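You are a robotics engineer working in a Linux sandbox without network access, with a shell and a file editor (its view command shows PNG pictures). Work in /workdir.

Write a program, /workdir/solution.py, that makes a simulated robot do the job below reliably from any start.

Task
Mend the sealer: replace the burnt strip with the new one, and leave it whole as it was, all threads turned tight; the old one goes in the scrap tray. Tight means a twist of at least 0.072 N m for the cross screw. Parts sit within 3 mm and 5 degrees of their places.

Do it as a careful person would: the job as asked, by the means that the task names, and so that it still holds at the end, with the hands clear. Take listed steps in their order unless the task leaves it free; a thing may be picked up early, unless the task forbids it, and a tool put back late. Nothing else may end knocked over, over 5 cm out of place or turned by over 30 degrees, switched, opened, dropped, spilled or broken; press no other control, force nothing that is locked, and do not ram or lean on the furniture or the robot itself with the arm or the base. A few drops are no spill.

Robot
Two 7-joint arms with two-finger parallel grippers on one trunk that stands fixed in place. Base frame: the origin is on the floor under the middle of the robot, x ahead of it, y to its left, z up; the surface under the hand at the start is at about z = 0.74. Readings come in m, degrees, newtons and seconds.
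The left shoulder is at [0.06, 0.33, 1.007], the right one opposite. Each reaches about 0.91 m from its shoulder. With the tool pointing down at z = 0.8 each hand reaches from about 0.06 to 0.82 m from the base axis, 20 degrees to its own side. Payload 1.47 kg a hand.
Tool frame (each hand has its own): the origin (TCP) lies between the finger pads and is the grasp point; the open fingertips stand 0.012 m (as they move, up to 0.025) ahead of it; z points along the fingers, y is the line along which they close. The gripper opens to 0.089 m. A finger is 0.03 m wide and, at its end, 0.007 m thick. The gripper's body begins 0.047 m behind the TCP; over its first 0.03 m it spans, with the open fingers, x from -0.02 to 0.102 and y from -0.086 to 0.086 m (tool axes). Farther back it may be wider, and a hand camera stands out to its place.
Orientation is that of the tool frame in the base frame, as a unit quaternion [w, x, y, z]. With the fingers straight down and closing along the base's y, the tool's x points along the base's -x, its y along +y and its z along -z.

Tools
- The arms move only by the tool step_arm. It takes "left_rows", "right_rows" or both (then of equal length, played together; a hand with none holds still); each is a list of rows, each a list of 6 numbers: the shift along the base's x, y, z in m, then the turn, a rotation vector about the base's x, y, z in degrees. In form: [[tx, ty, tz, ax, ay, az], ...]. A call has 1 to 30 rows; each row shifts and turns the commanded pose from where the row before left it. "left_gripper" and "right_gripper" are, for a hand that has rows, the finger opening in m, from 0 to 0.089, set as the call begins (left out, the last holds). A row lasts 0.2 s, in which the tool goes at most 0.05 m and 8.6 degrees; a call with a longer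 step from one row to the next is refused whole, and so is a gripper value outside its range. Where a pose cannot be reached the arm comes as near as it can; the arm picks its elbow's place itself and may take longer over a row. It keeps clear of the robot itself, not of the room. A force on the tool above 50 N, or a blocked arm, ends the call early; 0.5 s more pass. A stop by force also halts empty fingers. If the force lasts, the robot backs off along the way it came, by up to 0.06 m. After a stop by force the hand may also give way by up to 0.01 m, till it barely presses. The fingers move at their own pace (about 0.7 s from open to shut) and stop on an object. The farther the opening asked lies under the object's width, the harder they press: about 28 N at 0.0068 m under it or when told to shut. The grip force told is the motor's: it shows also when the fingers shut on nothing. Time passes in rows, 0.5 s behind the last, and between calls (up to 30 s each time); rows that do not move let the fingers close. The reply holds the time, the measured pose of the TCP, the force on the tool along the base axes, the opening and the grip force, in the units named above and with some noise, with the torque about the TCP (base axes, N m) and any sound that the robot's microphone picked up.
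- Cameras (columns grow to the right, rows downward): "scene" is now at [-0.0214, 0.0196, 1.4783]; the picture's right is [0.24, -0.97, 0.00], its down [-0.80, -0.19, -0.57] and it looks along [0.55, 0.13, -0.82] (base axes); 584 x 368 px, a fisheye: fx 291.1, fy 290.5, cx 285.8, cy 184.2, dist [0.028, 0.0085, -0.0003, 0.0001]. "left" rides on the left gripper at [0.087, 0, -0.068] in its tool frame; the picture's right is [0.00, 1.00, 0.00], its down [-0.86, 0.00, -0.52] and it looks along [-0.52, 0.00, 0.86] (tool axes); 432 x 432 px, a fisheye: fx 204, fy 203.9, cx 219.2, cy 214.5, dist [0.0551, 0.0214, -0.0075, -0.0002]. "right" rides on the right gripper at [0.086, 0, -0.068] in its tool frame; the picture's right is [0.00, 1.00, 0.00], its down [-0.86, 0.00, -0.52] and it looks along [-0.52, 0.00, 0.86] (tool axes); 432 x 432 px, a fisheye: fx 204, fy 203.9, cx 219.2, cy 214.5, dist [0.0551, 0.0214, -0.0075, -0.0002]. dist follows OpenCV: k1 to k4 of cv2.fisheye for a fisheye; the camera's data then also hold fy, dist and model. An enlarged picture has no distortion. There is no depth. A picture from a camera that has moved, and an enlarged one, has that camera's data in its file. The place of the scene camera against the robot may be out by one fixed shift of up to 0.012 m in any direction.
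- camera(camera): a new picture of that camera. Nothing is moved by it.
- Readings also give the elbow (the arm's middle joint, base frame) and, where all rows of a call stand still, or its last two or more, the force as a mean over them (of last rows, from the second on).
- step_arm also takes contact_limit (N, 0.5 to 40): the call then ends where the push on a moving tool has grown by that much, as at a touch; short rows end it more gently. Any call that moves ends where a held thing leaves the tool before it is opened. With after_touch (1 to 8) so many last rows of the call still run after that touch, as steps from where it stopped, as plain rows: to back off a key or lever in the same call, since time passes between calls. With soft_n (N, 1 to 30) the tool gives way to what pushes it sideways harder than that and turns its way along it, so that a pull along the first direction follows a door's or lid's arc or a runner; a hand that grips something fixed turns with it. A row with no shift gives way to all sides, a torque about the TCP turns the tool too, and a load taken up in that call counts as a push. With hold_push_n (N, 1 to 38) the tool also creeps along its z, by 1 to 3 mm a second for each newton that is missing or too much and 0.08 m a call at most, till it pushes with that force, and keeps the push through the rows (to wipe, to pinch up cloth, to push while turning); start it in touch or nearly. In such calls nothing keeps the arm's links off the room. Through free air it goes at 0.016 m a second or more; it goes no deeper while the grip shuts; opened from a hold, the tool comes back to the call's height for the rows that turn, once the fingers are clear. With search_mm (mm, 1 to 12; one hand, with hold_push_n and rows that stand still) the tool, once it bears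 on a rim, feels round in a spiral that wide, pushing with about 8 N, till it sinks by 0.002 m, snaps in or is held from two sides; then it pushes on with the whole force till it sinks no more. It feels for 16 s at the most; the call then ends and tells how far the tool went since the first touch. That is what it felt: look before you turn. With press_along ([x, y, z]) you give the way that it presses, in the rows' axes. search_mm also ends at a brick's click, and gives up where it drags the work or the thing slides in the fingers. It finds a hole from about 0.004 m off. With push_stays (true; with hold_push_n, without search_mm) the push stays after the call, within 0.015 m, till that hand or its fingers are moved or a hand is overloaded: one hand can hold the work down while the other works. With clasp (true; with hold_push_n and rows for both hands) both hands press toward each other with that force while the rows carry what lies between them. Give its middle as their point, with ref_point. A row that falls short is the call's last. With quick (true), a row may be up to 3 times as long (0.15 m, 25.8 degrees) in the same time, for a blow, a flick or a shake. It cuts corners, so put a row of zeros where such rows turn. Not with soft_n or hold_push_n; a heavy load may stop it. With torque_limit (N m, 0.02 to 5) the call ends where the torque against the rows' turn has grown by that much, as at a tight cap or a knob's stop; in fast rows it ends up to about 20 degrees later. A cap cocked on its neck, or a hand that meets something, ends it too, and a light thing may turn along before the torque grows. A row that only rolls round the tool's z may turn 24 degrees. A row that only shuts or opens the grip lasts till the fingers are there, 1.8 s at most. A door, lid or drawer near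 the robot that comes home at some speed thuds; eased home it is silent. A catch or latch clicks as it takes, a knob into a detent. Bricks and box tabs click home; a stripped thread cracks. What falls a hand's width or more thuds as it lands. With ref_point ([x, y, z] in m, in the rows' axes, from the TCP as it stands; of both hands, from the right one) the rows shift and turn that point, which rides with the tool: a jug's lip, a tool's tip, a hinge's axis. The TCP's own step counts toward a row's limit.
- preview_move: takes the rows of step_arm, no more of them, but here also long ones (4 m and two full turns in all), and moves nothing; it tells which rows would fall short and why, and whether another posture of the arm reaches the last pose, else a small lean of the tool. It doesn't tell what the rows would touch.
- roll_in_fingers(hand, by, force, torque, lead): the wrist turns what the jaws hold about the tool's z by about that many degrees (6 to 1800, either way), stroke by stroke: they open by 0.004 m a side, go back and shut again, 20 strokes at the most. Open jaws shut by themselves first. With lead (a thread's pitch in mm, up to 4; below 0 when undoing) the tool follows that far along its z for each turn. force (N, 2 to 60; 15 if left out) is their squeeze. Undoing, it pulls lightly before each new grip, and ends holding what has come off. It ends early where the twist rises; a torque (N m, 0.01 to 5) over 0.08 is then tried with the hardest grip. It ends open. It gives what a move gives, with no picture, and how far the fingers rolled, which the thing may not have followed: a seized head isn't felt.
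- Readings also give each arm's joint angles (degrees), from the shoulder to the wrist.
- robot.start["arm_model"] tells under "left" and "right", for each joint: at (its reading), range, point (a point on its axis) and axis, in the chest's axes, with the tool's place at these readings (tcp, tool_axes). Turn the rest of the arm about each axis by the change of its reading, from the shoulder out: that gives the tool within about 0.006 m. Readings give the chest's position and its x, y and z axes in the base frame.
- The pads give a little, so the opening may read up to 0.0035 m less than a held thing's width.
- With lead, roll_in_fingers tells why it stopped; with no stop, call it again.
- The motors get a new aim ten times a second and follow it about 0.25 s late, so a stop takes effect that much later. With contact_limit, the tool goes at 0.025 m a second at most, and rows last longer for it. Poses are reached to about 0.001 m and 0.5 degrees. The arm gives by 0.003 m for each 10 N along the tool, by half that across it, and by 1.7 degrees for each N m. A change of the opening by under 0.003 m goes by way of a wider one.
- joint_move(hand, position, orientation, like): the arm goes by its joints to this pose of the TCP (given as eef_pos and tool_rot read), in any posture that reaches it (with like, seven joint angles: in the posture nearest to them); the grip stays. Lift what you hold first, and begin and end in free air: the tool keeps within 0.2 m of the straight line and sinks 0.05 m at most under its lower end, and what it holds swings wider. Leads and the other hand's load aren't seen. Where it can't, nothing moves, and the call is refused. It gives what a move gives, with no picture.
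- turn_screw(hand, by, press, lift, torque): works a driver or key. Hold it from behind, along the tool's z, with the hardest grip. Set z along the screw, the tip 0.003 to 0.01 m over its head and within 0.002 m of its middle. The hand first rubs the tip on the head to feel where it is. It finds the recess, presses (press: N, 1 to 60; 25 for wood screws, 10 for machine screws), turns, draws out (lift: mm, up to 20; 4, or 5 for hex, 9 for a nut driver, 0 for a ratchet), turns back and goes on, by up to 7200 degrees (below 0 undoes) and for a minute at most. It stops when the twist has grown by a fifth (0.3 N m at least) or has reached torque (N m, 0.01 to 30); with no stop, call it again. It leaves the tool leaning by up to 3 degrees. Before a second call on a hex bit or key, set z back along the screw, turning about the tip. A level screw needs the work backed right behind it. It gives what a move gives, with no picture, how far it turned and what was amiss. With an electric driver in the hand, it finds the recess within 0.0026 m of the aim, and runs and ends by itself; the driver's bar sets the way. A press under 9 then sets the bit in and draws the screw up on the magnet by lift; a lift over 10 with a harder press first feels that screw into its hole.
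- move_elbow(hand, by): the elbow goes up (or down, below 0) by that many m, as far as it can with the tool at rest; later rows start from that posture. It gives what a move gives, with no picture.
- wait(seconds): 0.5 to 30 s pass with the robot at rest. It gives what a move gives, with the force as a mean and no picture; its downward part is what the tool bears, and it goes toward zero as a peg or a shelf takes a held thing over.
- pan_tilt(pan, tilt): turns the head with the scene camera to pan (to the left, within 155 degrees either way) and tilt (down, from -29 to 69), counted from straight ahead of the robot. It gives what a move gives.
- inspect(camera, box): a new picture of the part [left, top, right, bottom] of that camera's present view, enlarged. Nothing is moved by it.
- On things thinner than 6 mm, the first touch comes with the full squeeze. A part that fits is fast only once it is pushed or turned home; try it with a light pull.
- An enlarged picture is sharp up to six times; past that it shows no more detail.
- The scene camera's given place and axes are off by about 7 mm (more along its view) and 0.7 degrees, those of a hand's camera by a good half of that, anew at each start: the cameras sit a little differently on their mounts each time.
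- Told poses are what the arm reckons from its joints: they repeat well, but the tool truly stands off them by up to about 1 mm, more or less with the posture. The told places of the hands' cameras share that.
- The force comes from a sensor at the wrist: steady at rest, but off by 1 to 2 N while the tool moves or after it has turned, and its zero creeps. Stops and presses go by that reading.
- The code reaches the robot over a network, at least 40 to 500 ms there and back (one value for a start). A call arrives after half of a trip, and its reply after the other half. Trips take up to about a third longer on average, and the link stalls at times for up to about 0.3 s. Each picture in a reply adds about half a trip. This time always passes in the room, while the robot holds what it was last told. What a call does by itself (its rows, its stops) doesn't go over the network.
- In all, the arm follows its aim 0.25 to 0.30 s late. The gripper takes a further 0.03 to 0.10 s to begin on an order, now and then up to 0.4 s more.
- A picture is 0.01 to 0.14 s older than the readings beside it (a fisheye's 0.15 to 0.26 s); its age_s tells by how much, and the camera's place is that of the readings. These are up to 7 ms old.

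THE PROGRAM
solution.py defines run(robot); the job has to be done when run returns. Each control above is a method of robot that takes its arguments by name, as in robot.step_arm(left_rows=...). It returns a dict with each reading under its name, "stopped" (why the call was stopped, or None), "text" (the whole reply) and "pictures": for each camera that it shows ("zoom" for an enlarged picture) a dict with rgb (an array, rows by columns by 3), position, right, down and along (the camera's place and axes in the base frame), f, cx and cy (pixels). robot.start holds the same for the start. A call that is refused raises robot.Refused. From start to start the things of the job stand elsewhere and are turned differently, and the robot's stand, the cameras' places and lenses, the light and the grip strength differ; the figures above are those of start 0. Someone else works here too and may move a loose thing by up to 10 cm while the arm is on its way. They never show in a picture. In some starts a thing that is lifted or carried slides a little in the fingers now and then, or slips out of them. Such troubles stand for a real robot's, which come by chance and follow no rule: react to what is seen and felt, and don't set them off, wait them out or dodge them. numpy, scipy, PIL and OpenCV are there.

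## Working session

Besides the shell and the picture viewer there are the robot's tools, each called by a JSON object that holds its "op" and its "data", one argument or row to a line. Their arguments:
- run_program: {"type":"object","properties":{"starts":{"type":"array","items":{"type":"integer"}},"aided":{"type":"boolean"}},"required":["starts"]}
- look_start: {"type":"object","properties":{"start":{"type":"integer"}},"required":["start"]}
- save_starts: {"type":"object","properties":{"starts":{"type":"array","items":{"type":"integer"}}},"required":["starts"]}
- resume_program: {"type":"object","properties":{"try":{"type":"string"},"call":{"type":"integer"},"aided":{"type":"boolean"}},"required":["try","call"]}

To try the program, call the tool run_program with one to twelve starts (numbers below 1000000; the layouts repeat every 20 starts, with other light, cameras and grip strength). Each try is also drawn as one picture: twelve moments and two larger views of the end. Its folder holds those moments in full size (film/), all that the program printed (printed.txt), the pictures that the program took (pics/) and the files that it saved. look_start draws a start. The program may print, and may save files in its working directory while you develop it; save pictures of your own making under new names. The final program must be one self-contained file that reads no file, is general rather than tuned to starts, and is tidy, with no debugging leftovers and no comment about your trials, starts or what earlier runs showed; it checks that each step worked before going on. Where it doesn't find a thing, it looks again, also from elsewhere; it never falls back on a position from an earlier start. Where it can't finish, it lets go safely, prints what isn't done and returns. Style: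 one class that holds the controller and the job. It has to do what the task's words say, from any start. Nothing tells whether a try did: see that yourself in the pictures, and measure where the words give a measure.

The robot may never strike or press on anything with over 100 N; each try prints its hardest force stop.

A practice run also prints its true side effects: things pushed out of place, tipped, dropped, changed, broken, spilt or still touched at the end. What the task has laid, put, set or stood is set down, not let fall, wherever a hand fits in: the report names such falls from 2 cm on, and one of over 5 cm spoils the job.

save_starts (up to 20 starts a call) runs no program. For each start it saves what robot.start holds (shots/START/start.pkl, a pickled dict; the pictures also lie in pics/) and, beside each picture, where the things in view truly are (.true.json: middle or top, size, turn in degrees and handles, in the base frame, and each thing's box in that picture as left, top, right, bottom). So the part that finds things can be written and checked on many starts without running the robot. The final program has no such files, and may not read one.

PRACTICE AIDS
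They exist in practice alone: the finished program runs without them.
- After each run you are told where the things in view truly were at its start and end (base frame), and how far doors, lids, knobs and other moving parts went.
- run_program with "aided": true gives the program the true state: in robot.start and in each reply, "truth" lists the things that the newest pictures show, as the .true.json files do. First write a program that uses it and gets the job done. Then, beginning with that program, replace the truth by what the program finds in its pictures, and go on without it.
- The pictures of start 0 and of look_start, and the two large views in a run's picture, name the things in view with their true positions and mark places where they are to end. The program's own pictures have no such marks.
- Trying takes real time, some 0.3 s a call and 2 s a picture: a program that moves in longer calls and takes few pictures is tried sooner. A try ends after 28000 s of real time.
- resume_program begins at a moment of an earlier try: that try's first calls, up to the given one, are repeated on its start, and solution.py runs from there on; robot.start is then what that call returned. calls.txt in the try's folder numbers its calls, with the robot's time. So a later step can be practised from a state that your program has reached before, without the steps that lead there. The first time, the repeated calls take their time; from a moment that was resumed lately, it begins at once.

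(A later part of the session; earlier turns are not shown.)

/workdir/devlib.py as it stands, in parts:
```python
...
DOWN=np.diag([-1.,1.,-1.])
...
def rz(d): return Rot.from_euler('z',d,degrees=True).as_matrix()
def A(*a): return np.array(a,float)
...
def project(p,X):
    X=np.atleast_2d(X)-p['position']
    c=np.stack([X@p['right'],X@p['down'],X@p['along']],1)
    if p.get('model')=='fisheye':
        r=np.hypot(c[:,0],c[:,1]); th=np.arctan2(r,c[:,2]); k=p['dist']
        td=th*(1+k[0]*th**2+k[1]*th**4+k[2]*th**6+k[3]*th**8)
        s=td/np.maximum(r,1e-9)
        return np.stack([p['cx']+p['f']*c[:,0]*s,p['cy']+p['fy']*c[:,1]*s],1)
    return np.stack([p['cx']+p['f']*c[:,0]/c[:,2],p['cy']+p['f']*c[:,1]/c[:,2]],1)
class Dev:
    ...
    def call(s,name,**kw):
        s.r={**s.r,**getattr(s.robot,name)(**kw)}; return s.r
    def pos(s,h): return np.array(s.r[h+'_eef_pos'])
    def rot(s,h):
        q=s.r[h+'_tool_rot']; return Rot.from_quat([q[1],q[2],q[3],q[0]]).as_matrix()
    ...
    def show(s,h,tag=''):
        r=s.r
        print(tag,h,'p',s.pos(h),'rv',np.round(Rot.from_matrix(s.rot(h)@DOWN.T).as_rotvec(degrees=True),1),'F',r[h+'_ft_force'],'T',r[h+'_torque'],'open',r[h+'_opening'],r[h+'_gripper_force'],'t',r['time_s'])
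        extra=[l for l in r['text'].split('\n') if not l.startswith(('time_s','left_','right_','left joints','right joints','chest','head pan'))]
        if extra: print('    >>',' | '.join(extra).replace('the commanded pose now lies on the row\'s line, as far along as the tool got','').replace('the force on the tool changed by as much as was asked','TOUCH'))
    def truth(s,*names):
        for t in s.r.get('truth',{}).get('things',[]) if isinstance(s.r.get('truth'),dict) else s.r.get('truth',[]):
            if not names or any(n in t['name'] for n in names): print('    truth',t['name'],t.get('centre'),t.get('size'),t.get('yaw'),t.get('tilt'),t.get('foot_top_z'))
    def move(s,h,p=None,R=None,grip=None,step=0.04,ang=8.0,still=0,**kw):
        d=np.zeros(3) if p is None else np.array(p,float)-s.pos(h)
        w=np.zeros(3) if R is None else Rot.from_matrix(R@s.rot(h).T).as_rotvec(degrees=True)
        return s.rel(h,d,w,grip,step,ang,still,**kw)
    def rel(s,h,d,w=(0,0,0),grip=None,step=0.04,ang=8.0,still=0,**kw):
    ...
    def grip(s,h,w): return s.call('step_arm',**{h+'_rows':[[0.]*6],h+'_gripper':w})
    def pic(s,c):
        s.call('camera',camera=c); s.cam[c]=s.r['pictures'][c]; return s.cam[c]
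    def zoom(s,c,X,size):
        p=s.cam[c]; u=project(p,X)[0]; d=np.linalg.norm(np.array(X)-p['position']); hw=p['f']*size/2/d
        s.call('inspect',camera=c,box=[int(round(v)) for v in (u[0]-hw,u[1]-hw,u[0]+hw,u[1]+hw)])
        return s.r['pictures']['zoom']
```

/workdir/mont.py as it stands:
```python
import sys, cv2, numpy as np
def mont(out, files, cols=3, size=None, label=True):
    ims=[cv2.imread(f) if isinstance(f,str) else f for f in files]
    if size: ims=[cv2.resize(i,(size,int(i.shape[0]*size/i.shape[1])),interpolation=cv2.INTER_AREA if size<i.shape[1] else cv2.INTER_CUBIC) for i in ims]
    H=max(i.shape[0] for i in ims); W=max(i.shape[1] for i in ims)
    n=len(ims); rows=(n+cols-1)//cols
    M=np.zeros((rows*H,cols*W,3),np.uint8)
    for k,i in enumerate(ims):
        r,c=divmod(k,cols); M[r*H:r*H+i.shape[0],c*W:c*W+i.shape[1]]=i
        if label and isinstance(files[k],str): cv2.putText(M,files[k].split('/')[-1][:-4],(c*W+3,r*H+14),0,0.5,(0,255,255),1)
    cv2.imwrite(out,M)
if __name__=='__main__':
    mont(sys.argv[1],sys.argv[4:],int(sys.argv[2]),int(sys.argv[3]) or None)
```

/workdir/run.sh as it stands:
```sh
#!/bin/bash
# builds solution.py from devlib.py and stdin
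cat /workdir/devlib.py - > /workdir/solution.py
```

```bash
cd /workdir; grep -v driver runs/011_start0/printed.txt | head -22 | cut -c1-200; grep -n turn_screw runs/011_start0/calls.txt | tr '\n' ';'; tail -5 runs/011_start0/calls.txt | tr '\n' ';'; python3 mont.py v/a.png 6 290 $(ls runs/011_start0/pics/*zoom.png)
```

```text
 left p [0.3997 0.1494 0.9975] rv [ -0.1   1.  -13.9] F [0.2, 0.0, -0.8] T [0.0, 0.03, 0.02] open 0.0293 27.8 t 419.9
    >> turned: -553.0 | stopped: it comes no further out
[-32.1, -28.5, 50.7, 127.8, 22.9, 73.5, 173.9] it comes no further out 63.146639823913574
    truth cross screw [0.402, 0.148, 0.818] [0.009, 0.009, 0.016] -91.0 0 [0.81, 0.826]
    truth cross screw [0.402, 0.148, 0.818] [0.009, 0.009, 0.016] -91.0 0 [0.81, 0.826]
 left p [ 0.3942 -0.091   0.9927] rv [  0.5   0.8 -51.6] F [-0.2, -0.2, -1.0] T [0.01, -0.01, 0.03] open 0.0293 28.0 t 489.5
    >> turned: -111.0
[-70.5, -67.2, 75.3, 91.2, 65.7, 103.7, 140.9] None 70.2710223197937
    truth cross screw [0.402, 0.148, 0.818] [0.009, 0.009, 0.016] -91.0 0 [0.81, 0.826]
    truth cross screw [0.402, -0.088, 0.813] [0.009, 0.009, 0.016] 7.0 0 [0.805, 0.821]
 left p [ 0.4023 -0.0884  0.9954] rv [  0.    0.4 -49.9] F [0.0, 0.1, -1.3] T [-0.03, 0.0, 0.03] open 0.0293 28.2 t 549.7
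    >> turned: -694.0
[-69.9, -61.1, 80.0, 91.4, 60.4, 98.3, 144.1] None 67.55873584747314
    truth cross screw [0.402, 0.148, 0.818] [0.009, 0.009, 0.016] -91.0 0 [0.81, 0.826]
    truth cross screw [0.402, -0.088, 0.815] [0.009, 0.009, 0.016] -36.0 0 [0.807, 0.823]
 left p [ 0.3996 -0.0881  0.9923] rv [  0.1  -0.2 -53.6] F [0.0, 0.1, -1.3] T [-0.03, 0.01, 0.04] open 0.0293 27.7 t 605.7
    >> turned: -443.0
[-68.1, -58.7, 81.8, 93.1, 58.1, 95.2, 141.3] None 59.5339515209198
    truth cross screw [0.402, 0.148, 0.818] [0.009, 0.009, 0.016] -91.0 0 [0.81, 0.826]
    truth cross screw [0.402, -0.088, 0.816] [0.009, 0.009, 0.016] -128.0 0 [0.808, 0.824]
 left p [ 0.3999 -0.0873  0.9927] rv [ -0.2  -0.2 -44.7] F [0.1, 0.1, -1.3] T [-0.02, 0.04, 0.04] open 0.0293 27.8 t 655.6
    >> turned: -281.0
105:105 189.9 s turn_screw;109:109 243.6 s turn_screw;113:113 300.2 s turn_screw;117:117 356.8 s turn_screw;126:126 419.9 s turn_screw;138:138 489.5 s turn_screw;142:142 549.7 s turn_screw;146:146 605.7 s turn_screw;150:150 655.6 s turn_screw;154:154 714.9 s turn_screw;156 715.7 s inspect;157 716.8 s step_arm;158 717.1 s camera;159 717.6 s inspect;160 718.1 s inspect;
```

View /workdir/v/a.png

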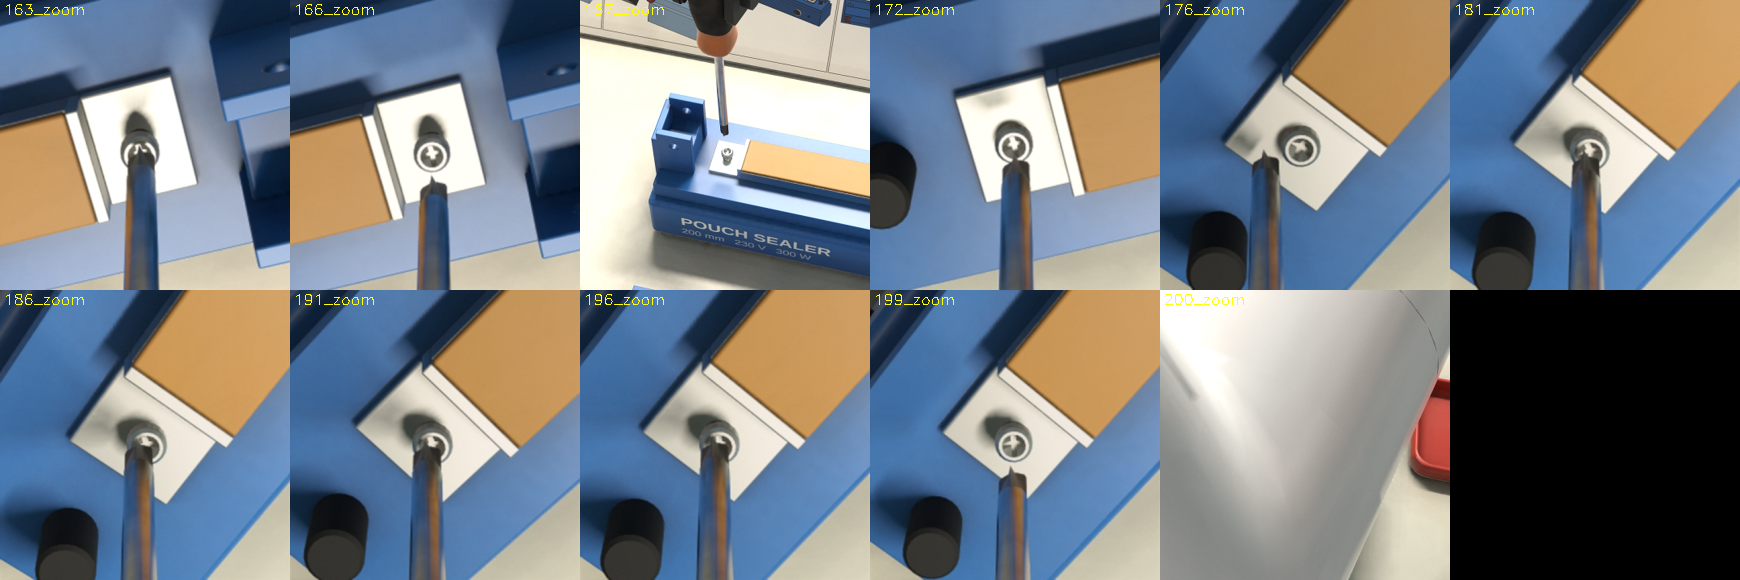

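```bash
cd /workdir
cat > vis.py <<'EOF'
import cv2
import numpy as np
from scipy.spatial.transform import Rotation

MM = 0.001


# ---------------------------------------------------------------- poses (4 x 4 matrices)

def shift(x=0.0, y=0.0, z=0.0):
    pose = np.eye(4)
    pose[:3, 3] = x, y, z
    return pose


def turn(x=0.0, y=0.0, z=0.0):
    """A turn by a rotation vector in degrees."""
    pose = np.eye(4)
    pose[:3, :3] = Rotation.from_rotvec([x, y, z], degrees=True).as_matrix()
    return pose


def inv(pose):
    back = np.eye(4)
    back[:3, :3] = pose[:3, :3].T
    back[:3, 3] = -pose[:3, :3].T @ pose[:3, 3]
    return back


def nudge(pose, by):
    """The pose shifted (mm) and turned (degrees) in its own axes."""
    return pose @ shift(*np.multiply(by[:3], MM)) @ turn(*by[3:])


def apply(pose, points):
    return np.asarray(points, float) @ pose[:3, :3].T + pose[:3, 3]


def rotvec(pose):
    return Rotation.from_matrix(pose[:3, :3]).as_rotvec(degrees=True)


def apart(pose, other):
    """Where the other pose lies in the first one's axes, in mm and degrees."""
    step = inv(pose) @ other
    return np.r_[step[:3, 3] / MM, rotvec(step)]


def unit(v):
    return v / np.maximum(np.linalg.norm(v, axis=-1, keepdims=True), 1e-12)


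def heading(pose):
    """How far the pose is turned about the vertical, in degrees, going by its y axis."""
    return np.degrees(np.arctan2(-pose[0, 1], pose[1, 1]))


# ---------------------------------------------------------------- shapes (sizes in mm)
# A shape is a list of solids, which hide what lies behind them, and a table of points on its edges.
# A row of the table holds: the point, the edge's direction, the normals of the two faces that meet
# there, the edge's rounding, and +-1 for the two flanks of a rod.

EYE = np.eye(3)


def edge(start, end, first, second, rounding=0.0, flank=0):
    start, end = np.array(start, float), np.array(end, float)
    length = np.linalg.norm(end - start)
    count = int(np.clip(length / 1.5, 3, 12 + length / 8))
    points = start + np.outer((np.arange(count) + 1.0) / (count + 1), end - start)
    rest = np.r_[unit(end - start), first, second, rounding * MM, flank]
    return np.hstack([points * MM, np.tile(rest, (count, 1))])


def rim(middle, axis, radius, side, rounding=0.0, hollow=False):
    """The round edge at the end of a rod or a hole."""
    angles = np.linspace(0, 2 * np.pi, int(np.clip(6 * radius, 20, 40)), endpoint=False)
    out = np.outer(np.cos(angles), EYE[(axis + 1) % 3]) + np.outer(np.sin(angles), EYE[(axis + 2) % 3])
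    face = np.tile(side * EYE[axis], (len(out), 1))
    points = np.add(middle, out * (radius - rounding) - face * rounding) * MM
    rest = np.tile([rounding * MM, 0], (len(out), 1))
    return np.hstack([points, np.cross(EYE[axis], out), face, face if hollow else out, rest])


def block(x, y, z, rounding=0.0, without=""):
    """A box; 'without' names faces or edges that do not show, such as "z-" or "x+y-"."""
    span, edges = np.array([x, y, z], float), []
    for a in range(3):
        b, c = sorted({0, 1, 2} - {a})
        for i, j in ((0, 0), (0, 1), (1, 0), (1, 1)):
            names = "xyz"[b] + "-+"[i], "xyz"[c] + "-+"[j]
            if not {names[0], names[1], names[0] + names[1]} & set(without.split()):
                first, second = (2 * i - 1) * EYE[b], (2 * j - 1) * EYE[c]
                corner = span[b, i] * EYE[b] + span[c, j] * EYE[c] - rounding * (first + second)
                edges.append(edge(corner + (span[a, 0] + rounding) * EYE[a],
                                  corner + (span[a, 1] - rounding) * EYE[a], first, second, rounding))
    return [(span * MM, None)], edges


def rod(axis, middle, radius, ends, rounding=0.0, rims=(0, 1), flanks=True):
    """A cylinder along one of the axes, through the given point."""
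    tips = [np.where(EYE[axis] > 0, end, middle) for end in ends]
    edges = [rim(tips[i], axis, radius, 2 * i - 1, rounding) for i in rims]
    if flanks:
        edges += [edge(*tips, np.zeros(3), np.zeros(3), radius, flank) for flank in (-1, 1)]
    across = radius * (1 - EYE[axis])
    return [(np.array([tips[0] - across, tips[1] + across]).T * MM, axis)], edges


def hole(middle, axis, radius, side):
    return [], [rim(middle, axis, radius, side, hollow=True)]


def line(start, end, face=(0, 0, 1)):
    return [], [edge(start, end, face, face)]


def bulk(x, y, z):
    """A box that only hides things."""
    return [(np.array([x, y, z], float) * MM, None)], []


def shape(*pieces):
    edges = [rows for piece in pieces for rows in piece[1]]
    return {"solids": [solid for piece in pieces for solid in piece[0]],
            "edges": np.vstack(edges) if edges else np.zeros((0, 14)),
            "ids": np.concatenate([np.full(len(rows), i) for i, rows in enumerate(edges)] or [[]])}


def hidden(points, eye, solids, margin):
    """Which of the points are hidden from the eye by solids that have grown by the margin."""
    rays = eye - points
    rays[np.abs(rays) < 1e-9] = 1e-9
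    result = np.zeros(len(points), bool)
    for span, axis in solids:
        low, high = (span[:, 0] - margin - points) / rays, (span[:, 1] + margin - points) / rays
        enter, leave = np.minimum(low, high).max(1), np.maximum(low, high).min(1)
        if axis is not None:
            flat = 1 - EYE[axis]
            p, d = (points - span.mean(1)) * flat, rays * flat
            radius = (span[axis - 1, 1] - span[axis - 1, 0]) / 2 + margin
            a, b = (d * d).sum(1), (p * d).sum(1)
            root = np.sqrt(np.maximum(b * b - a * ((p * p).sum(1) - radius ** 2), 0))
            enter, leave = np.maximum(enter, (-b - root) / a), np.minimum(leave, (-b + root) / a)
        result |= np.maximum(enter, 0) < np.minimum(leave, 1)
    return result


def outline(form, eye):
    """The edge points of a shape that show from the eye (in the shape's axes), and their rows."""
    rows = form["edges"]
    base, along, first, second = rows[:, 0:3], rows[:, 3:6], rows[:, 6:9], rows[:, 9:12]
    rounding, flank = rows[:, 12:13], rows[:, 13:14]
    sight = unit(eye - base)
    faces = ((sight * first).sum(1) > 0.03).astype(int) + ((sight * second).sum(1) > 0.03)
    across, bisector = unit(np.cross(along, sight)), unit(first + second)
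    side = np.where(flank != 0, flank, np.sign((across * bisector).sum(1, keepdims=True)))
    points = base + rounding * np.where((faces == 2)[:, None], bisector, side * across)
    shows = (flank[:, 0] != 0) | (faces == 1) | ((faces == 2) & (rounding[:, 0] < 1.1 * MM))
    shows &= ~hidden(points, eye, form["solids"], -0.3 * MM - 0.3 * rounding.max(initial=0, where=flank == 0) * 0)
    return points[shows], np.flatnonzero(shows)


# ---------------------------------------------------------------- pictures

def project(view, points):
    """Pixels of points that are given in the camera's axes."""
    lens, depth = view["lens"], points[..., 2:]
    if lens.get("model") != "fisheye":
        return points[..., :2] / np.maximum(depth, 1e-3) * lens["f"] + (lens["cx"], lens["cy"])
    off = np.linalg.norm(points[..., :2], axis=-1, keepdims=True)
    angle = np.arctan2(off, depth)
    bent = angle * np.polyval([*lens["dist"][::-1], 1], angle ** 2)
    return points[..., :2] * bent / np.maximum(off, 1e-9) * (lens["f"], lens["fy"]) + (lens["cx"], lens["cy"])


def sample(image, pixels):
    grid = pixels.reshape(-1, pixels.shape[-2], 2).astype(np.float32)
    values = cv2.remap(image, grid, None, cv2.INTER_LINEAR, borderMode=cv2.BORDER_REPLICATE)
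    return values.reshape(*pixels.shape[:-1], -1)


def inside(view, pixels, margin=3):
    rows, columns = view["image"].shape[:2]
    result = (pixels > margin).all(-1) & (pixels < (columns - 1 - margin, rows - 1 - margin)).all(-1)
    if view["lens"].get("model") == "fisheye":
        middle = view["lens"]["cx"], view["lens"]["cy"]
        result &= np.linalg.norm(pixels - middle, axis=-1) < 1.1 * view["lens"]["f"]
    return result


def make_view(picture):
    told = np.eye(4)
    told[:3, :3] = Rotation.from_matrix(np.array([picture[k] for k in ("right", "down", "along")]).T).as_matrix()
    told[:3, 3] = picture["position"]
    image = cv2.GaussianBlur(np.asarray(picture["rgb"], np.float32), (0, 0), 0.8)
    return {"told": told, "image": image, "lens": {k: v for k, v in picture.items() if k != "rgb"}}


def expected_edges(view, form, seen, covers):
    """Where a shape's edges should show: points, pixels, normals, pixels per mm and table rows.

    'seen' is the shape's pose in the camera's axes; 'covers' lists (shape, such a pose, margin).
    """
    points, rows = outline(form, inv(seen)[:3, 3])
    near = apply(seen, points)
    pixels = project(view, near)
    keep = inside(view, pixels) & (near[:, 2] > 0.01)
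    for other, pose, margin in covers:
        back = inv(pose)
        keep &= ~hidden(apply(back, near), back[:3, 3], other["solids"], margin)
    points, rows, near, pixels = points[keep], rows[keep], near[keep], pixels[keep]
    along = form["edges"][rows, 3:6] @ seen[:3, :3].T
    normals = unit(project(view, near + 1e-4 * along) - pixels)[:, ::-1] * (1, -1)
    moved = project(view, near + 1e-4 * unit(np.cross(along, near))) - pixels
    return points, pixels, normals, np.abs((moved * normals).sum(1)) * 10, rows


def find_edges(view, pixels, normals, reach):
    """For each pixel: how far along its normal the likeliest edge within reach lies, and how clear it is."""
    steps = np.arange(-np.ceil(reach.max()) - 2, np.ceil(reach.max()) + 2.1, 0.5)
    tangents = normals[:, ::-1] * (1, -1)
    profile = sum(sample(view["image"], (pixels + k * tangents)[:, None] + steps[:, None] * normals[:, None])
                  for k in (-1.5, 0, 1.5)) / 3
    slope = np.linalg.norm(profile[:, 4:] - profile[:, :-4], axis=2) / 2
    slope *= 150 / (profile[:, 2:-2].mean(2) + 50)
    left, middle, right, steps = slope[:, :-2], slope[:, 1:-1], slope[:, 2:], steps[3:-3]
    peak = (middle >= left) & (middle > right) & (np.abs(steps) <= reach[:, None])
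    merit = peak * np.sqrt(middle) * np.exp(-(steps / reach[:, None]) ** 2)
    best = np.arange(len(pixels)), merit.argmax(1)
    bend = np.minimum(left[best] - 2 * middle[best] + right[best], -1e-6)
    offsets = steps[best[1]] + np.clip(0.25 * (left[best] - right[best]) / bend, -0.25, 0.25)
    strength = middle[best] * peak[best]
    return offsets, strength ** 2 / (strength ** 2 + 4.0 ** 2)


def adjust(terms, doubt, reaches=(2.5, 1.5, 1.0, 0.6, 0.4)):
    """Finds the numbers for which shapes best match the edges in pictures.

    A term is (view, shape, place, covers); place(numbers) is the shape's pose in the camera's axes.
    'doubt' tells how far each number may lie from zero. Returns the numbers, the share of edge
    points that were found where they should be, and the numbers' remaining doubt.
    """
    doubt = np.array(doubt, float)
    free, numbers = np.flatnonzero(doubt > 0), np.zeros(len(doubt))
    share, normal = 0.0, np.diag(doubt[free] ** -2.0)
    for reach in reaches:
        slopes, gaps, clear, widths = [], [], [], []
        for view, form, place, covers in terms:
            points, pixels, normals, scale, _ = expected_edges(view, form, place(numbers), covers)
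            if len(points) < 3:
                continue
            width = np.maximum(reach * scale, 1.5 + reach)
            offsets, clearness = find_edges(view, pixels, normals, width)
            moved = [project(view, apply(place(numbers + 0.01 * np.eye(len(doubt))[k]), points)) for k in free]
            noise = np.hypot(0.4, 0.12 * scale)
            slopes.append(((np.array(moved) - pixels) * normals).sum(2).T / 0.01 / noise[:, None])
            gaps.append(offsets / noise)
            widths.append(width / noise)
            clear.append(clearness)
        if not slopes:
            break
        slopes, gaps, clear, widths = map(np.concatenate, (slopes, gaps, clear, widths))
        step = np.zeros(len(free))
        for _ in range(6):
            weights = 0.2 * clear / (1 + ((gaps - slopes @ step) / (0.4 * widths)) ** 2) ** 2
            normal = slopes.T @ (slopes * weights[:, None]) + np.diag(doubt[free] ** -2.0)
            step = np.linalg.solve(normal, slopes.T @ (weights * gaps) - numbers[free] / doubt[free] ** 2)
        numbers[free] += step
        share = float(np.mean((clear > 0.3) & (np.abs(gaps - slopes @ step) < 2.0)))
    left = np.zeros(len(doubt))
    left[free] = np.sqrt(np.diag(np.linalg.inv(normal)))
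    return numbers, share, left


def grain(view, blur):
    """Per pixel, the doubled direction of the edge there, as a vector of length 0 to 1."""
    if "grain" not in view:
        level = 150 / (view["image"].mean(2, keepdims=True) + 50) / 8
        gx, gy = (cv2.Sobel(view["image"], cv2.CV_32F, dx, 1 - dx) * level for dx in (1, 0))
        total = (gx * gx + gy * gy).sum(2) + 6.0 ** 2
        view["grain"] = np.dstack([(gx * gx - gy * gy).sum(2) / total, 2 * (gx * gy).sum(2) / total])
    return cv2.GaussianBlur(view["grain"], (0, 0), blur) if blur > 0.5 else view["grain"]


def scan(terms, shifts, tolerance):
    """Scores shifts of a shape (rows of mm, in its own axes) by how well its edges then match.

    A term is (view, shape, its pose in the camera's axes, covers).
    """
    total, count = np.zeros(len(shifts)), 0
    for view, form, seen, covers in terms:
        points, _, normals, scale, _ = expected_edges(view, form, seen, covers)
        if len(points) < 3:
            continue
        every = slice(None, None, 1 + len(points) // 250)
        points, (nx, ny) = points[every], normals[every].T
        pixels = project(view, apply(seen, points + shifts[:, None] * MM))
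        found = sample(grain(view, 0.4 * tolerance * np.median(scale)), pixels)
        match = found[..., 0] * (nx * nx - ny * ny) + found[..., 1] * 2 * nx * ny
        total += (match * inside(view, pixels)).sum(1)
        count += len(points)
    return total / max(count, 20)
EOF
cat > dv.py <<'EOF'
# dev drawing helpers
from vis import *
import json, pickle
np.set_printoptions(precision=2,suppress=True,linewidth=200)
def load(png):
    p=json.load(open(png[:-4]+'.json')); p['rgb']=cv2.imread(png)[:,:,::-1].copy(); return p
def ortho(view,cam,frame,xs,ys,z,ppm=8,grid=5):
    """picture of plane z (mm) of frame; columns = y (left=+y), rows = x (top=+x)"""
    X=np.arange(xs[1],xs[0],-1/ppm); Y=np.arange(ys[1],ys[0],-1/ppm)
    P=np.stack(np.broadcast_arrays(X[:,None],Y[None,:],z),-1)*MM
    u=project(view,apply(inv(cam)@frame,P)); im=sample(view['image'],u); im[~inside(view,u,0)]=0
    im=np.ascontiguousarray(im[:,:,::-1]).astype(np.uint8)
    if grid:
        o=im.copy()
        for x in range(int(np.ceil(xs[0]/grid))*grid,int(xs[1])+1,grid):
            r=int((xs[1]-x)*ppm); cv2.line(o,(0,r),(im.shape[1],r),(0,255,0),1)
        for y in range(int(np.ceil(ys[0]/grid))*grid,int(ys[1])+1,grid):
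            c=int((ys[1]-y)*ppm); cv2.line(o,(c,0),(c,im.shape[0]),(0,255,0),1)
        im=cv2.addWeighted(im,0.75,o,0.25,0)
        for x in range(int(np.ceil(xs[0]/grid/2))*grid*2,int(xs[1])+1,grid*2): cv2.putText(im,str(x),(2,int((xs[1]-x)*ppm)+4),0,0.4,(0,0,255),1)
        for y in range(int(np.ceil(ys[0]/grid/2))*grid*2,int(ys[1])+1,grid*2): cv2.putText(im,str(y),(int((ys[1]-y)*ppm)-10,12),0,0.4,(0,0,255),1)
    return im
def draw(view,items,k=1.5):
    """items: (form, seen, covers)"""
    im=cv2.resize(np.ascontiguousarray(view['image'][:,:,::-1]).astype(np.uint8),None,fx=k,fy=k,interpolation=cv2.INTER_CUBIC)
    for form,seen,covers in items:
        pts,px,n,sc,rows=expected_edges(view,form,seen,covers)
        if len(pts)==0: continue
        off,cl=find_edges(view,px,n,np.maximum(0.5*sc,2))
        for u,o,c,s in zip(px,off,cl,sc):
            col=(0,255,0) if c>0.3 and abs(o)<2*np.hypot(0.4,0.12*s) else (255,0,255)
            cv2.circle(im,tuple(int(round(v*4)) for v in (u+0.5)*k-0.5),5,col,-1,cv2.LINE_AA,2)
    return im
EOF
sed -i 's/-0.3 \* MM - 0.3 \* rounding.max(initial=0, where=flank == 0) \* 0)/-0.3 * MM)/' vis.py
python3 - <<'EOF'
from dv import *
from mont import mont
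B=shift(0.402,0.03,0.814)
ims=[]
for f,xs,ys,z in (('073',(-45,45),(100,180),0),('073',(-25,25),(125,180),44),('072',(-20,20),(98,138),3),('078',(-45,45),(-180,-95),0)):
    v=make_view(load(f'runs/006_start0/pics/{f}_zoom.png')); ims.append(ortho(v,v['told'],B,xs,ys,z,ppm=560/(xs[1]-xs[0])))
mont('v/a.png',ims,2)
EOF
```

```text
(no output)
```

View /workdir/v/a.png

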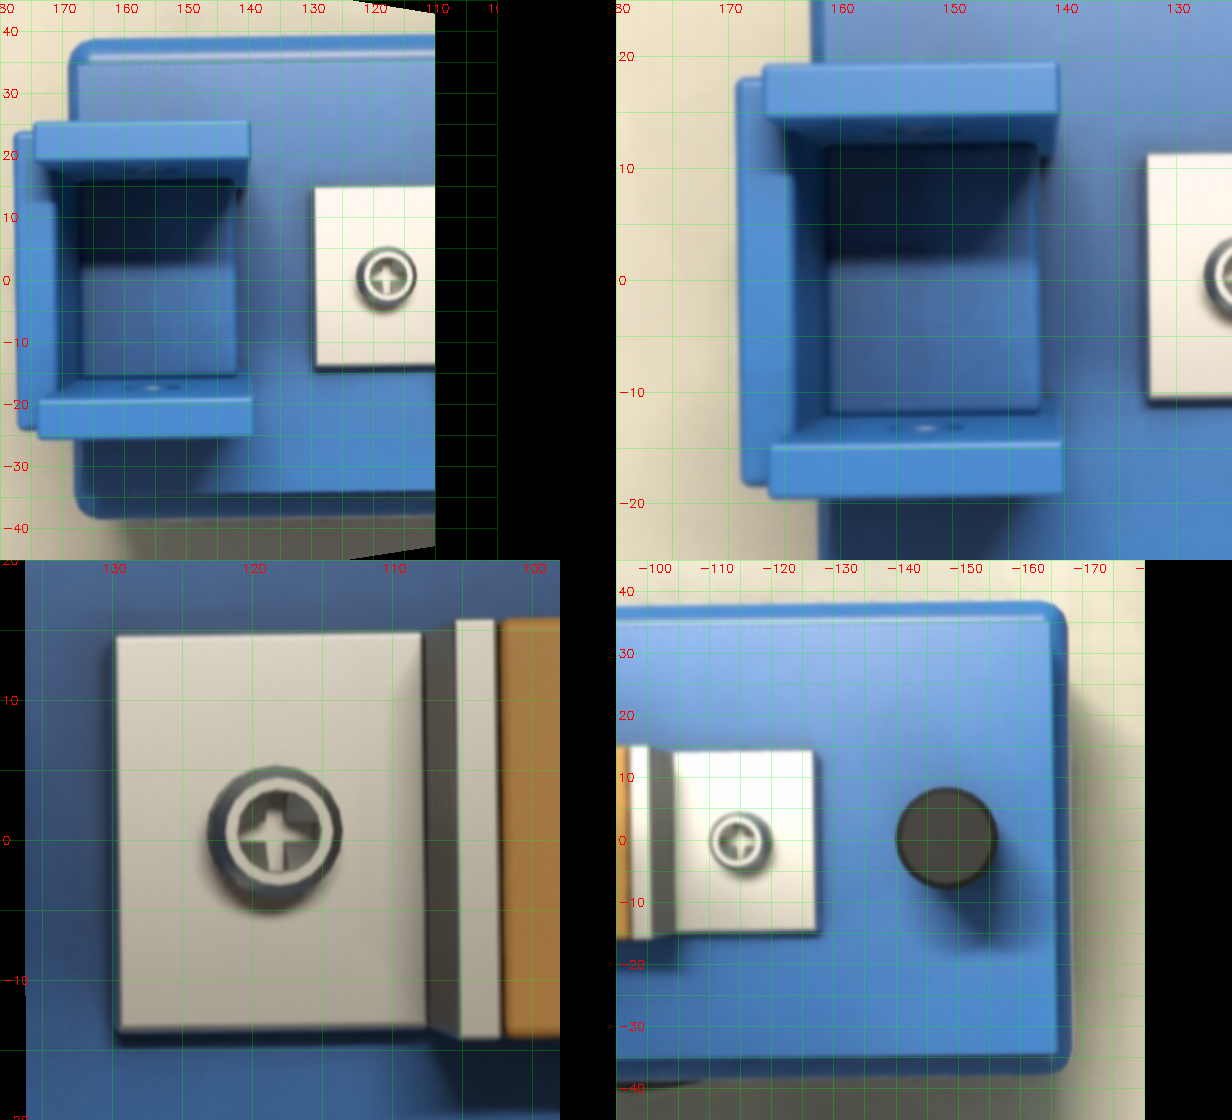

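```bash
cd /workdir; ls runs/007_start0/pics | grep png | head -6 | tr '\n' ' '; python3 - <<'EOF'
from dv import *
from mont import mont
import glob
B=shift(0.402,0.03,0.814)
ims=[]
f=sorted(glob.glob('runs/007_start0/pics/*_right.png'))
print(f)
v=make_view(load(f[-3])); ims.append(ortho(v,v['told'],B,(-90,-30),(-320,-220),-46,ppm=6))
v=make_view(load(sorted(glob.glob('runs/007_start0/pics/*_zoom.png'))[0])); ims.append(ortho(v,v['told'],B,(-170,-110),(-410,-240),-47,ppm=6))
mont('v/a.png',ims,1)
EOF
```

```text
082_right.png 083_zoom.png 086_right.png 089_right.png 095_scene.png 097_left.png ['runs/007_start0/pics/082_right.png', 'runs/007_start0/pics/086_right.png', 'runs/007_start0/pics/089_right.png']
```

View /workdir/v/a.png

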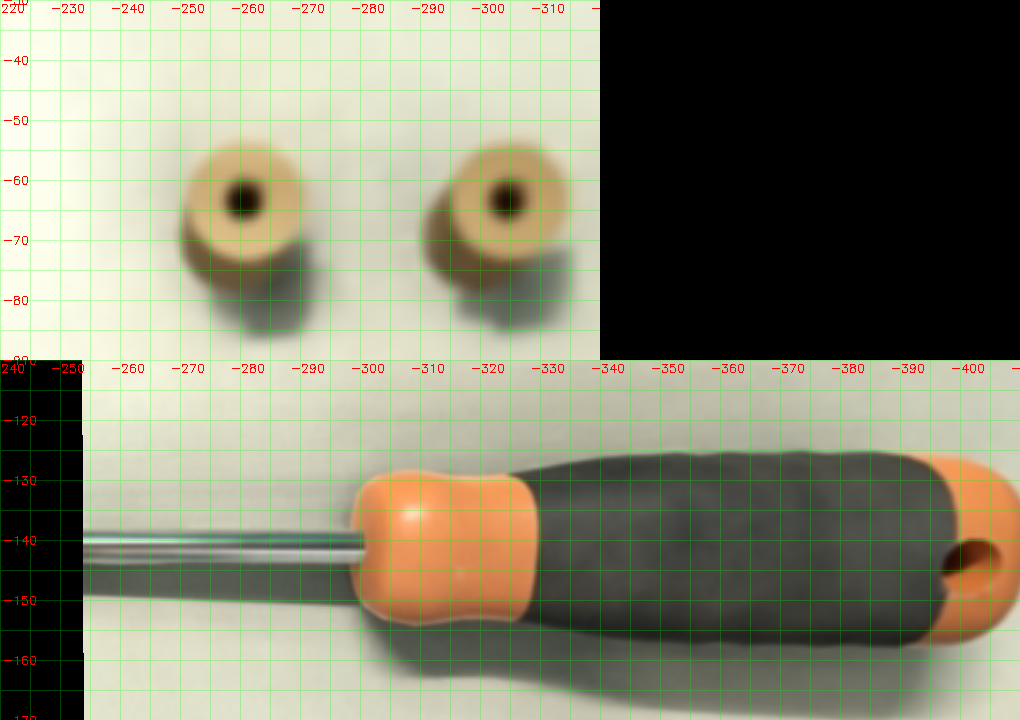

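```bash
cd /workdir
cat >> devlib.py <<'EOF'
    def exact(s,h,p,R,tol=0.0002,n=4):
        for i in range(n):
            s.move(h,p,R)
            if np.linalg.norm(s.pos(h)-p)<tol: break
    def shot(s,h,X=None,size=None,tag=''):
        p=s.pic(h) if X is None else s.zoom(h,X,size)
        s.log.append(dict(hand=h,pic=p,pos=s.pos(h) if h!='scene' else None,rot=s.rot(h) if h!='scene' else None,w=s.r.get(h+'_opening'),tag=tag))
    def save(s): pickle.dump(dict(shots=s.log),open('shots.pkl','wb'))
    def jm(s,h,p,R,like):
        q=Rot.from_matrix(R).as_quat()
        s.call('joint_move',hand=h,position=[float(v) for v in p],orientation=[float(q[k]) for k in (3,0,1,2)],like=like)
EOF
./run.sh <<'EOF'
def run(robot):
    d=Dev(robot); L,R='left','right'
    d.call('wait',seconds=0.5)
    B=A(0.402,0.03,0.814); Y=rz(-90)@DOWN
    d.rel(L,[0,0,0.1]); d.move(L,[0.36,0.40,1.12]); print(d.r['left_joint angles'])
    d.jm(L,[0.36,0.40,1.12],DOWN,[62,-60,-28,120,-30,110,-148]); d.show(L); print(d.r['left_joint angles'])
    d.jm(R,[0.40,-0.15,1.0],Y,[60,-18,-30,120,-12,77,-55]); d.show(R); print(d.r['right_joint angles'])
    d.pic('scene')
    for k,(y,off,hy) in enumerate(((-0.118,-0.0065,-0.305),(0.118,0.0055,-0.260))):
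        S=B+[0,y,0.010]
        d.move(R,B+[0,y+off,0.09],Y,grip=0.02); d.shot(R); d.shot(R,S,0.06,'screw')
        d.exact(R,B+[0,y+off,0.042],Y); d.shot(R); d.shot(R,S,0.05,'screw')
        d.rel(R,[0,0,-0.0115],step=0.002,contact_limit=3); d.show(R,'down')
        d.grip(R,0.0); d.show(R,'grip'); d.shot(R); d.shot(R,S,0.04,'gripped'); d.truth('cross screw')
        d.rel(R,[0,0,0.03],step=0.005); d.show(R,'up'); d.shot(R); d.shot(R,S+[0,0,0.025],0.04,'held'); d.truth('cross screw')
        d.rel(R,[0,0,0.04])
        H=B+[-0.062,hy,-0.046]
        d.move(R,H+[0,off,0.13],Y); d.exact(R,H+[0,off,0.04],Y); d.shot(R); d.shot(R,H+[0,0,0.004],0.04,'over holder')
        d.rel(R,[0,0,-0.018],step=0.001,contact_limit=2); d.show(R,'in'); d.shot(R); d.shot(R,H+[0,0,0.004],0.04,'in holder')
        d.grip(R,0.02); d.rel(R,[0,0,0.02]); d.shot(R); d.shot(R,H+[0,0,0.004],0.04,'left'); d.truth('cross screw')
        d.rel(R,[0,0,0.1])
    d.move(R,B+[0,0,0.1],Y,grip=0.045); d.shot(R); d.shot(R,B+[0,0.118,0],0.06,'tabhole')
    d.move(R,B+[0,0,0.0265],Y,step=0.02); d.grip(R,0.0); d.show(R,'cover'); d.shot(R); d.shot(R,B+[0,0.118,0],0.06,'cover held')
    for i in range(3): d.rel(R,[0,0,0.005],still=2); d.show(R)
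    d.rel(R,[0,0,0.03]); d.shot(R); d.shot(R,B+[0,0.118,0.02],0.1,'cover up'); d.pic('scene'); d.zoom('scene',B+[0,0.1,0.02],0.12); d.truth('strip')
    d.move(R,B+[0.095,0,0.09],Y); d.move(R,B+[0.095,0,-0.01],Y); d.rel(R,[0,0,-0.04],step=0.002,contact_limit=3); d.show(R,'cover down')
    d.grip(R,0.045); d.rel(R,[0,0,0.13]); d.shot(R); d.truth('strip')
    for y in (0.04,-0.15):
        d.move(R,B+[0,y,0.09],Y); d.shot(R); d.shot(R,B+[0,y+0.06,0],0.08,'burnt'); d.truth('burnt')
    d.move(R,B+[0,0,0.09],Y,grip=0.03); d.move(R,B+[0,0,0.026],Y,step=0.02); d.grip(R,0.0); d.show(R,'strip'); d.shot(R); d.shot(R,B+[0,0.09,0],0.05,'strip held')
    for i in range(3): d.rel(R,[0,0,0.005],still=2); d.show(R)
    d.shot(R); d.shot(R,B+[0,0.09,0.01],0.05,'strip up'); d.pic('scene'); d.zoom('scene',B+[0,0.1,0.0],0.1)
    d.rel(R,[0,0,0.04]); d.move(R,[0.48,-0.305,0.88],Y); d.move(R,[0.48,-0.305,0.80],Y); d.rel(R,[0,0,-0.03],step=0.002,contact_limit=3); d.show(R,'tray')
    d.grip(R,0.03); d.rel(R,[0,0,0.12]); d.shot(R); d.truth('burnt')
    for yaw,P,y in ((-90,[0,0.06,0.09],0.12),(-90,[0,0.0,0.09],0.12),(-90,[0,-0.17,0.09],-0.12),(0,[0,-0.11,0.09],-0.12),(0,[0.0,0.12,0.11],0.13),(-180,[0.0,0.12,0.11],0.13)):
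        if yaw==-180: d.move(R,B+P,Y)
        d.move(R,B+P,rz(yaw)@DOWN,grip=0.06,still=1); d.shot(R); d.shot(R,B+[0,y,0],0.11,'bare')
    d.save()
EOF
```

```text
(no output)
```

{"op": "resume_program", "data": {
  "try": "011_start0",
  "call": 157,
  "aided": true
}}

```text
start 0: the program crashed; ended at 816 s after 77 calls; force stops 0; side effects: sealer cover is still touched; sealer driver is still touched; picture: runs/012_start0/film.png
truly, at the start (base frame, m): new strip middle [0.272, 0.3, 0.764], turned -90.0 degrees; strip cover middle [0.402, 0.03, 0.82], turned -90.0 degrees; sealer arm middle [0.402, 0.027, 0.851], turned -90.0 degrees; hinge pin middle [0.395, 0.182, 0.846], turned -90.0 degrees; sealer scrap top [0.48, -0.305, 0.756], turned -90.0 degrees; sealer body middle [0.4, 0.03, 0.805], turned -90.0 degrees; scrap tray middle [0.48, -0.305, 0.762], turned -90.0 degrees; sealer board middle [0.467, 0.0, 0.754], turned -90.0 degrees; cross screwdriver middle [0.262, -0.27, 0.767], turned 90.0 degrees; leaflet middle [0.635, 0.2, 0.885], turned -90.0 degrees
truly, at the end (base frame, m): new strip middle [0.272, 0.3, 0.764], turned -90.0 degrees; strip cover middle [0.401, 0.03, 0.82], turned -90.0 degrees; sealer arm middle [0.29, 0.027, 0.773], turned -90.0 degrees; hinge pin middle [0.412, 0.32, 0.761], turned -89.0 degrees; sealer scrap top [0.48, -0.305, 0.756], turned -90.0 degrees; cross screwdriver middle [0.359, 0.397, 1.054], turned -61.0 degrees; sealer body middle [0.401, 0.03, 0.805], turned -90.0 degrees; sealer board middle [0.467, 0.0, 0.754], turned -90.0 degrees; leaflet middle [0.635, 0.2, 0.885], turned -90.0 degrees; scrap tray middle [0.48, -0.305, 0.762], turned -90.0 degrees
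 0.0198 0.1 t 783.8
grip right p [0.4023 0.1538 0.8453] rv [ -0.1   0.3 -90. ] F [0.0, -0.1, 0.3] T [0.02, 0.0, 0.0] open 0.0091 27.8 t 785.1
    truth cross screw [0.402, 0.148, 0.818] [0.009, 0.009, 0.016] -91.0 0 [0.81, 0.826]
    truth cross screwdriver [0.359, 0.397, 1.054] [0.204, 0.034, 0.031] -61.0 87 [0.951, 1.157]
up right p [0.4023 0.1537 0.8755] rv [ -0.1   0.1 -90. ] F [-0.2, -0.2, -0.1] T [0.04, -0.04, 0.01] open 0.0091 27.8 t 788.1
    truth cross screw [0.402, 0.148, 0.848] [0.009, 0.009, 0.016] -91.0 0 [0.84, 0.856]
    truth cross screwdriver [0.359, 0.397, 1.054] [0.204, 0.034, 0.031] -61.0 87 [0.951, 1.157]
in right p [ 0.3407 -0.2244  0.8021] rv [ -0.1   0.3 -89.8] F [0.4, -0.1, 0.2] T [0.04, -0.04, 0.01] open 0.0091 27.3 t 802.2
    >> stopped in row 8 (right hand): TOUCH; 
    truth cross screw [0.341, -0.23, 0.764] [0.009, 0.009, 0.016] -95.0 0 [0.756, 0.772]
    truth cross screw [0.357, -0.27, 0.76] [0.009, 0.009, 0.016] -177.0 180 [0.752, 0.768]
    truth cross screwdriver [0.359, 0.397, 1.054] [0.204, 0.034, 0.031] -61.0 87 [0.951, 1.157]
cover right p [0.4013 0.03   0.8401] rv [  0.1  -0.1 -90.2] F [-0.2, -0.1, 0.0] T [0.15, 0.0, 0.03] open 0.0281 27.8 t 815.3
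Traceback (most recent call last):
  File "solution.py", line 90, in run
    d.move(R,B+[0,0,0.0265],Y,step=0.02); d.grip(R,0.0); d.show(R,'cover'); d.shot(R); d.shot(R,B+[0,0.118,0],0.06,'cover held')
                                                                                       ~~~~~~^^^^^^^^^^^^^^^^^^^^^^^^^^^^^^^^^^^
  File "solution.py", line 62, in shot
    p=s.pic(h) if X is None else s.zoom(h,X,size)
                                 ~~~~~~^^^^^^^^^^
  File "solution.py", line 55, in zoom
    s.call('inspect',camera=c,box=[int(round(v)) for v in (u[0]-hw,u[1]-hw,u[0]+hw,u[1]+hw)])
    ~~~~~~^^^^^^^^^^^^^^^^^^^^^^^^^^^^^^^^^^^^^^^^^^^^^^^^^^^^^^^^^^^^^^^^^^^^^^^^^^^^^^^^^^^
  File "solution.py", line 23, in call
    s.r={**s.r,**getattr(s.robot,name)(**kw)}; return s.r
                 ~~~~~~~~~~~~~~~~~~~~~^^^^^^
Refused: -34 is not a number from 0 to 432
```

```bash
cd /workdir; grep -v driver runs/012_start0/printed.txt | cut -c1-170 | head -32; python3 mont.py v/a.png 6 290 $(ls runs/012_start0/pics/*zoom.png)
```

```text
[-59.6, -38.8, 29.7, 119.8, 17.7, 94.9, 90.2]
 left p [0.36   0.4005 1.1195] rv [-0.2  0.1  0.1] F [0.1, -0.2, -0.9] T [0.02, 0.03, 0.03] open 0.0293 28.0 t 737.8
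[63.3, -54.2, -40.6, 117.7, -33.1, 105.8, -153.3]
 right p [ 0.3998 -0.1497  1.    ] rv [ -0.3  -0.1 -90.2] F [2.3, 1.0, -1.8] T [-0.15, 0.37, -0.02] open 0.0597 0.0 t 741.7
[57.0, -19.5, -25.8, 129.0, -9.0, 69.1, -54.0]
down right p [ 0.4019 -0.0941  0.8454] rv [  0.1   0.  -89.8] F [0.0, 0.1, 0.2] T [-0.03, -0.01, 0.0] open 0.0198 0.0 t 751.7
grip right p [ 0.4018 -0.0942  0.8454] rv [  0.1   0.  -89.8] F [0.0, 0.1, 0.1] T [-0.02, -0.01, 0.01] open 0.0087 28.1 t 753.0
    truth cross screw [0.402, -0.088, 0.818] [0.009, 0.009, 0.016] 40.0 0 [0.81, 0.826]
up right p [ 0.4019 -0.0944  0.8753] rv [  0.1   0.  -89.8] F [-0.1, 0.1, 0.0] T [-0.02, -0.03, 0.0] open 0.0087 27.7 t 755.9
    truth cross screw [0.402, -0.088, 0.848] [0.009, 0.009, 0.016] 40.0 0 [0.84, 0.856]
in right p [ 0.3396 -0.2817  0.8036] rv [ -0.3   0.  -89.9] F [-0.1, -0.1, 0.2] T [0.02, -0.01, 0.0] open 0.0087 27.4 t 767.0
    >> stopped in row 6 (right hand): TOUCH; 
    truth cross screw [0.357, -0.27, 0.76] [0.009, 0.009, 0.016] -177.0 180 [0.752, 0.768]
down right p [0.4019 0.1537 0.8457] rv [ -0.1   0.1 -90. ] F [0.0, 0.2, 0.2] T [-0.02, 0.01, 0.0] open 0.0198 0.1 t 783.8
grip right p [0.4023 0.1538 0.8453] rv [ -0.1   0.3 -90. ] F [0.0, -0.1, 0.3] T [0.02, 0.0, 0.0] open 0.0091 27.8 t 785.1
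    truth cross screw [0.402, 0.148, 0.818] [0.009, 0.009, 0.016] -91.0 0 [0.81, 0.826]
up right p [0.4023 0.1537 0.8755] rv [ -0.1   0.1 -90. ] F [-0.2, -0.2, -0.1] T [0.04, -0.04, 0.01] open 0.0091 27.8 t 788.1
    truth cross screw [0.402, 0.148, 0.848] [0.009, 0.009, 0.016] -91.0 0 [0.84, 0.856]
in right p [ 0.3407 -0.2244  0.8021] rv [ -0.1   0.3 -89.8] F [0.4, -0.1, 0.2] T [0.04, -0.04, 0.01] open 0.0091 27.3 t 802.2
    >> stopped in row 8 (right hand): TOUCH; 
    truth cross screw [0.341, -0.23, 0.764] [0.009, 0.009, 0.016] -95.0 0 [0.756, 0.772]
    truth cross screw [0.357, -0.27, 0.76] [0.009, 0.009, 0.016] -177.0 180 [0.752, 0.768]
cover right p [0.4013 0.03   0.8401] rv [  0.1  -0.1 -90.2] F [-0.2, -0.1, 0.0] T [0.15, 0.0, 0.03] open 0.0281 27.8 t 815.3
Traceback (most recent call last):
  File "solution.py", line 90, in run
    d.move(R,B+[0,0,0.0265],Y,step=0.02); d.grip(R,0.0); d.show(R,'cover'); d.shot(R); d.shot(R,B+[0,0.118,0],0.06,'cover held')
                                                                                       ~~~~~~^^^^^^^^^^^^^^^^^^^^^^^^^^^^^^^^^^^
  File "solution.py", line 62, in shot
```

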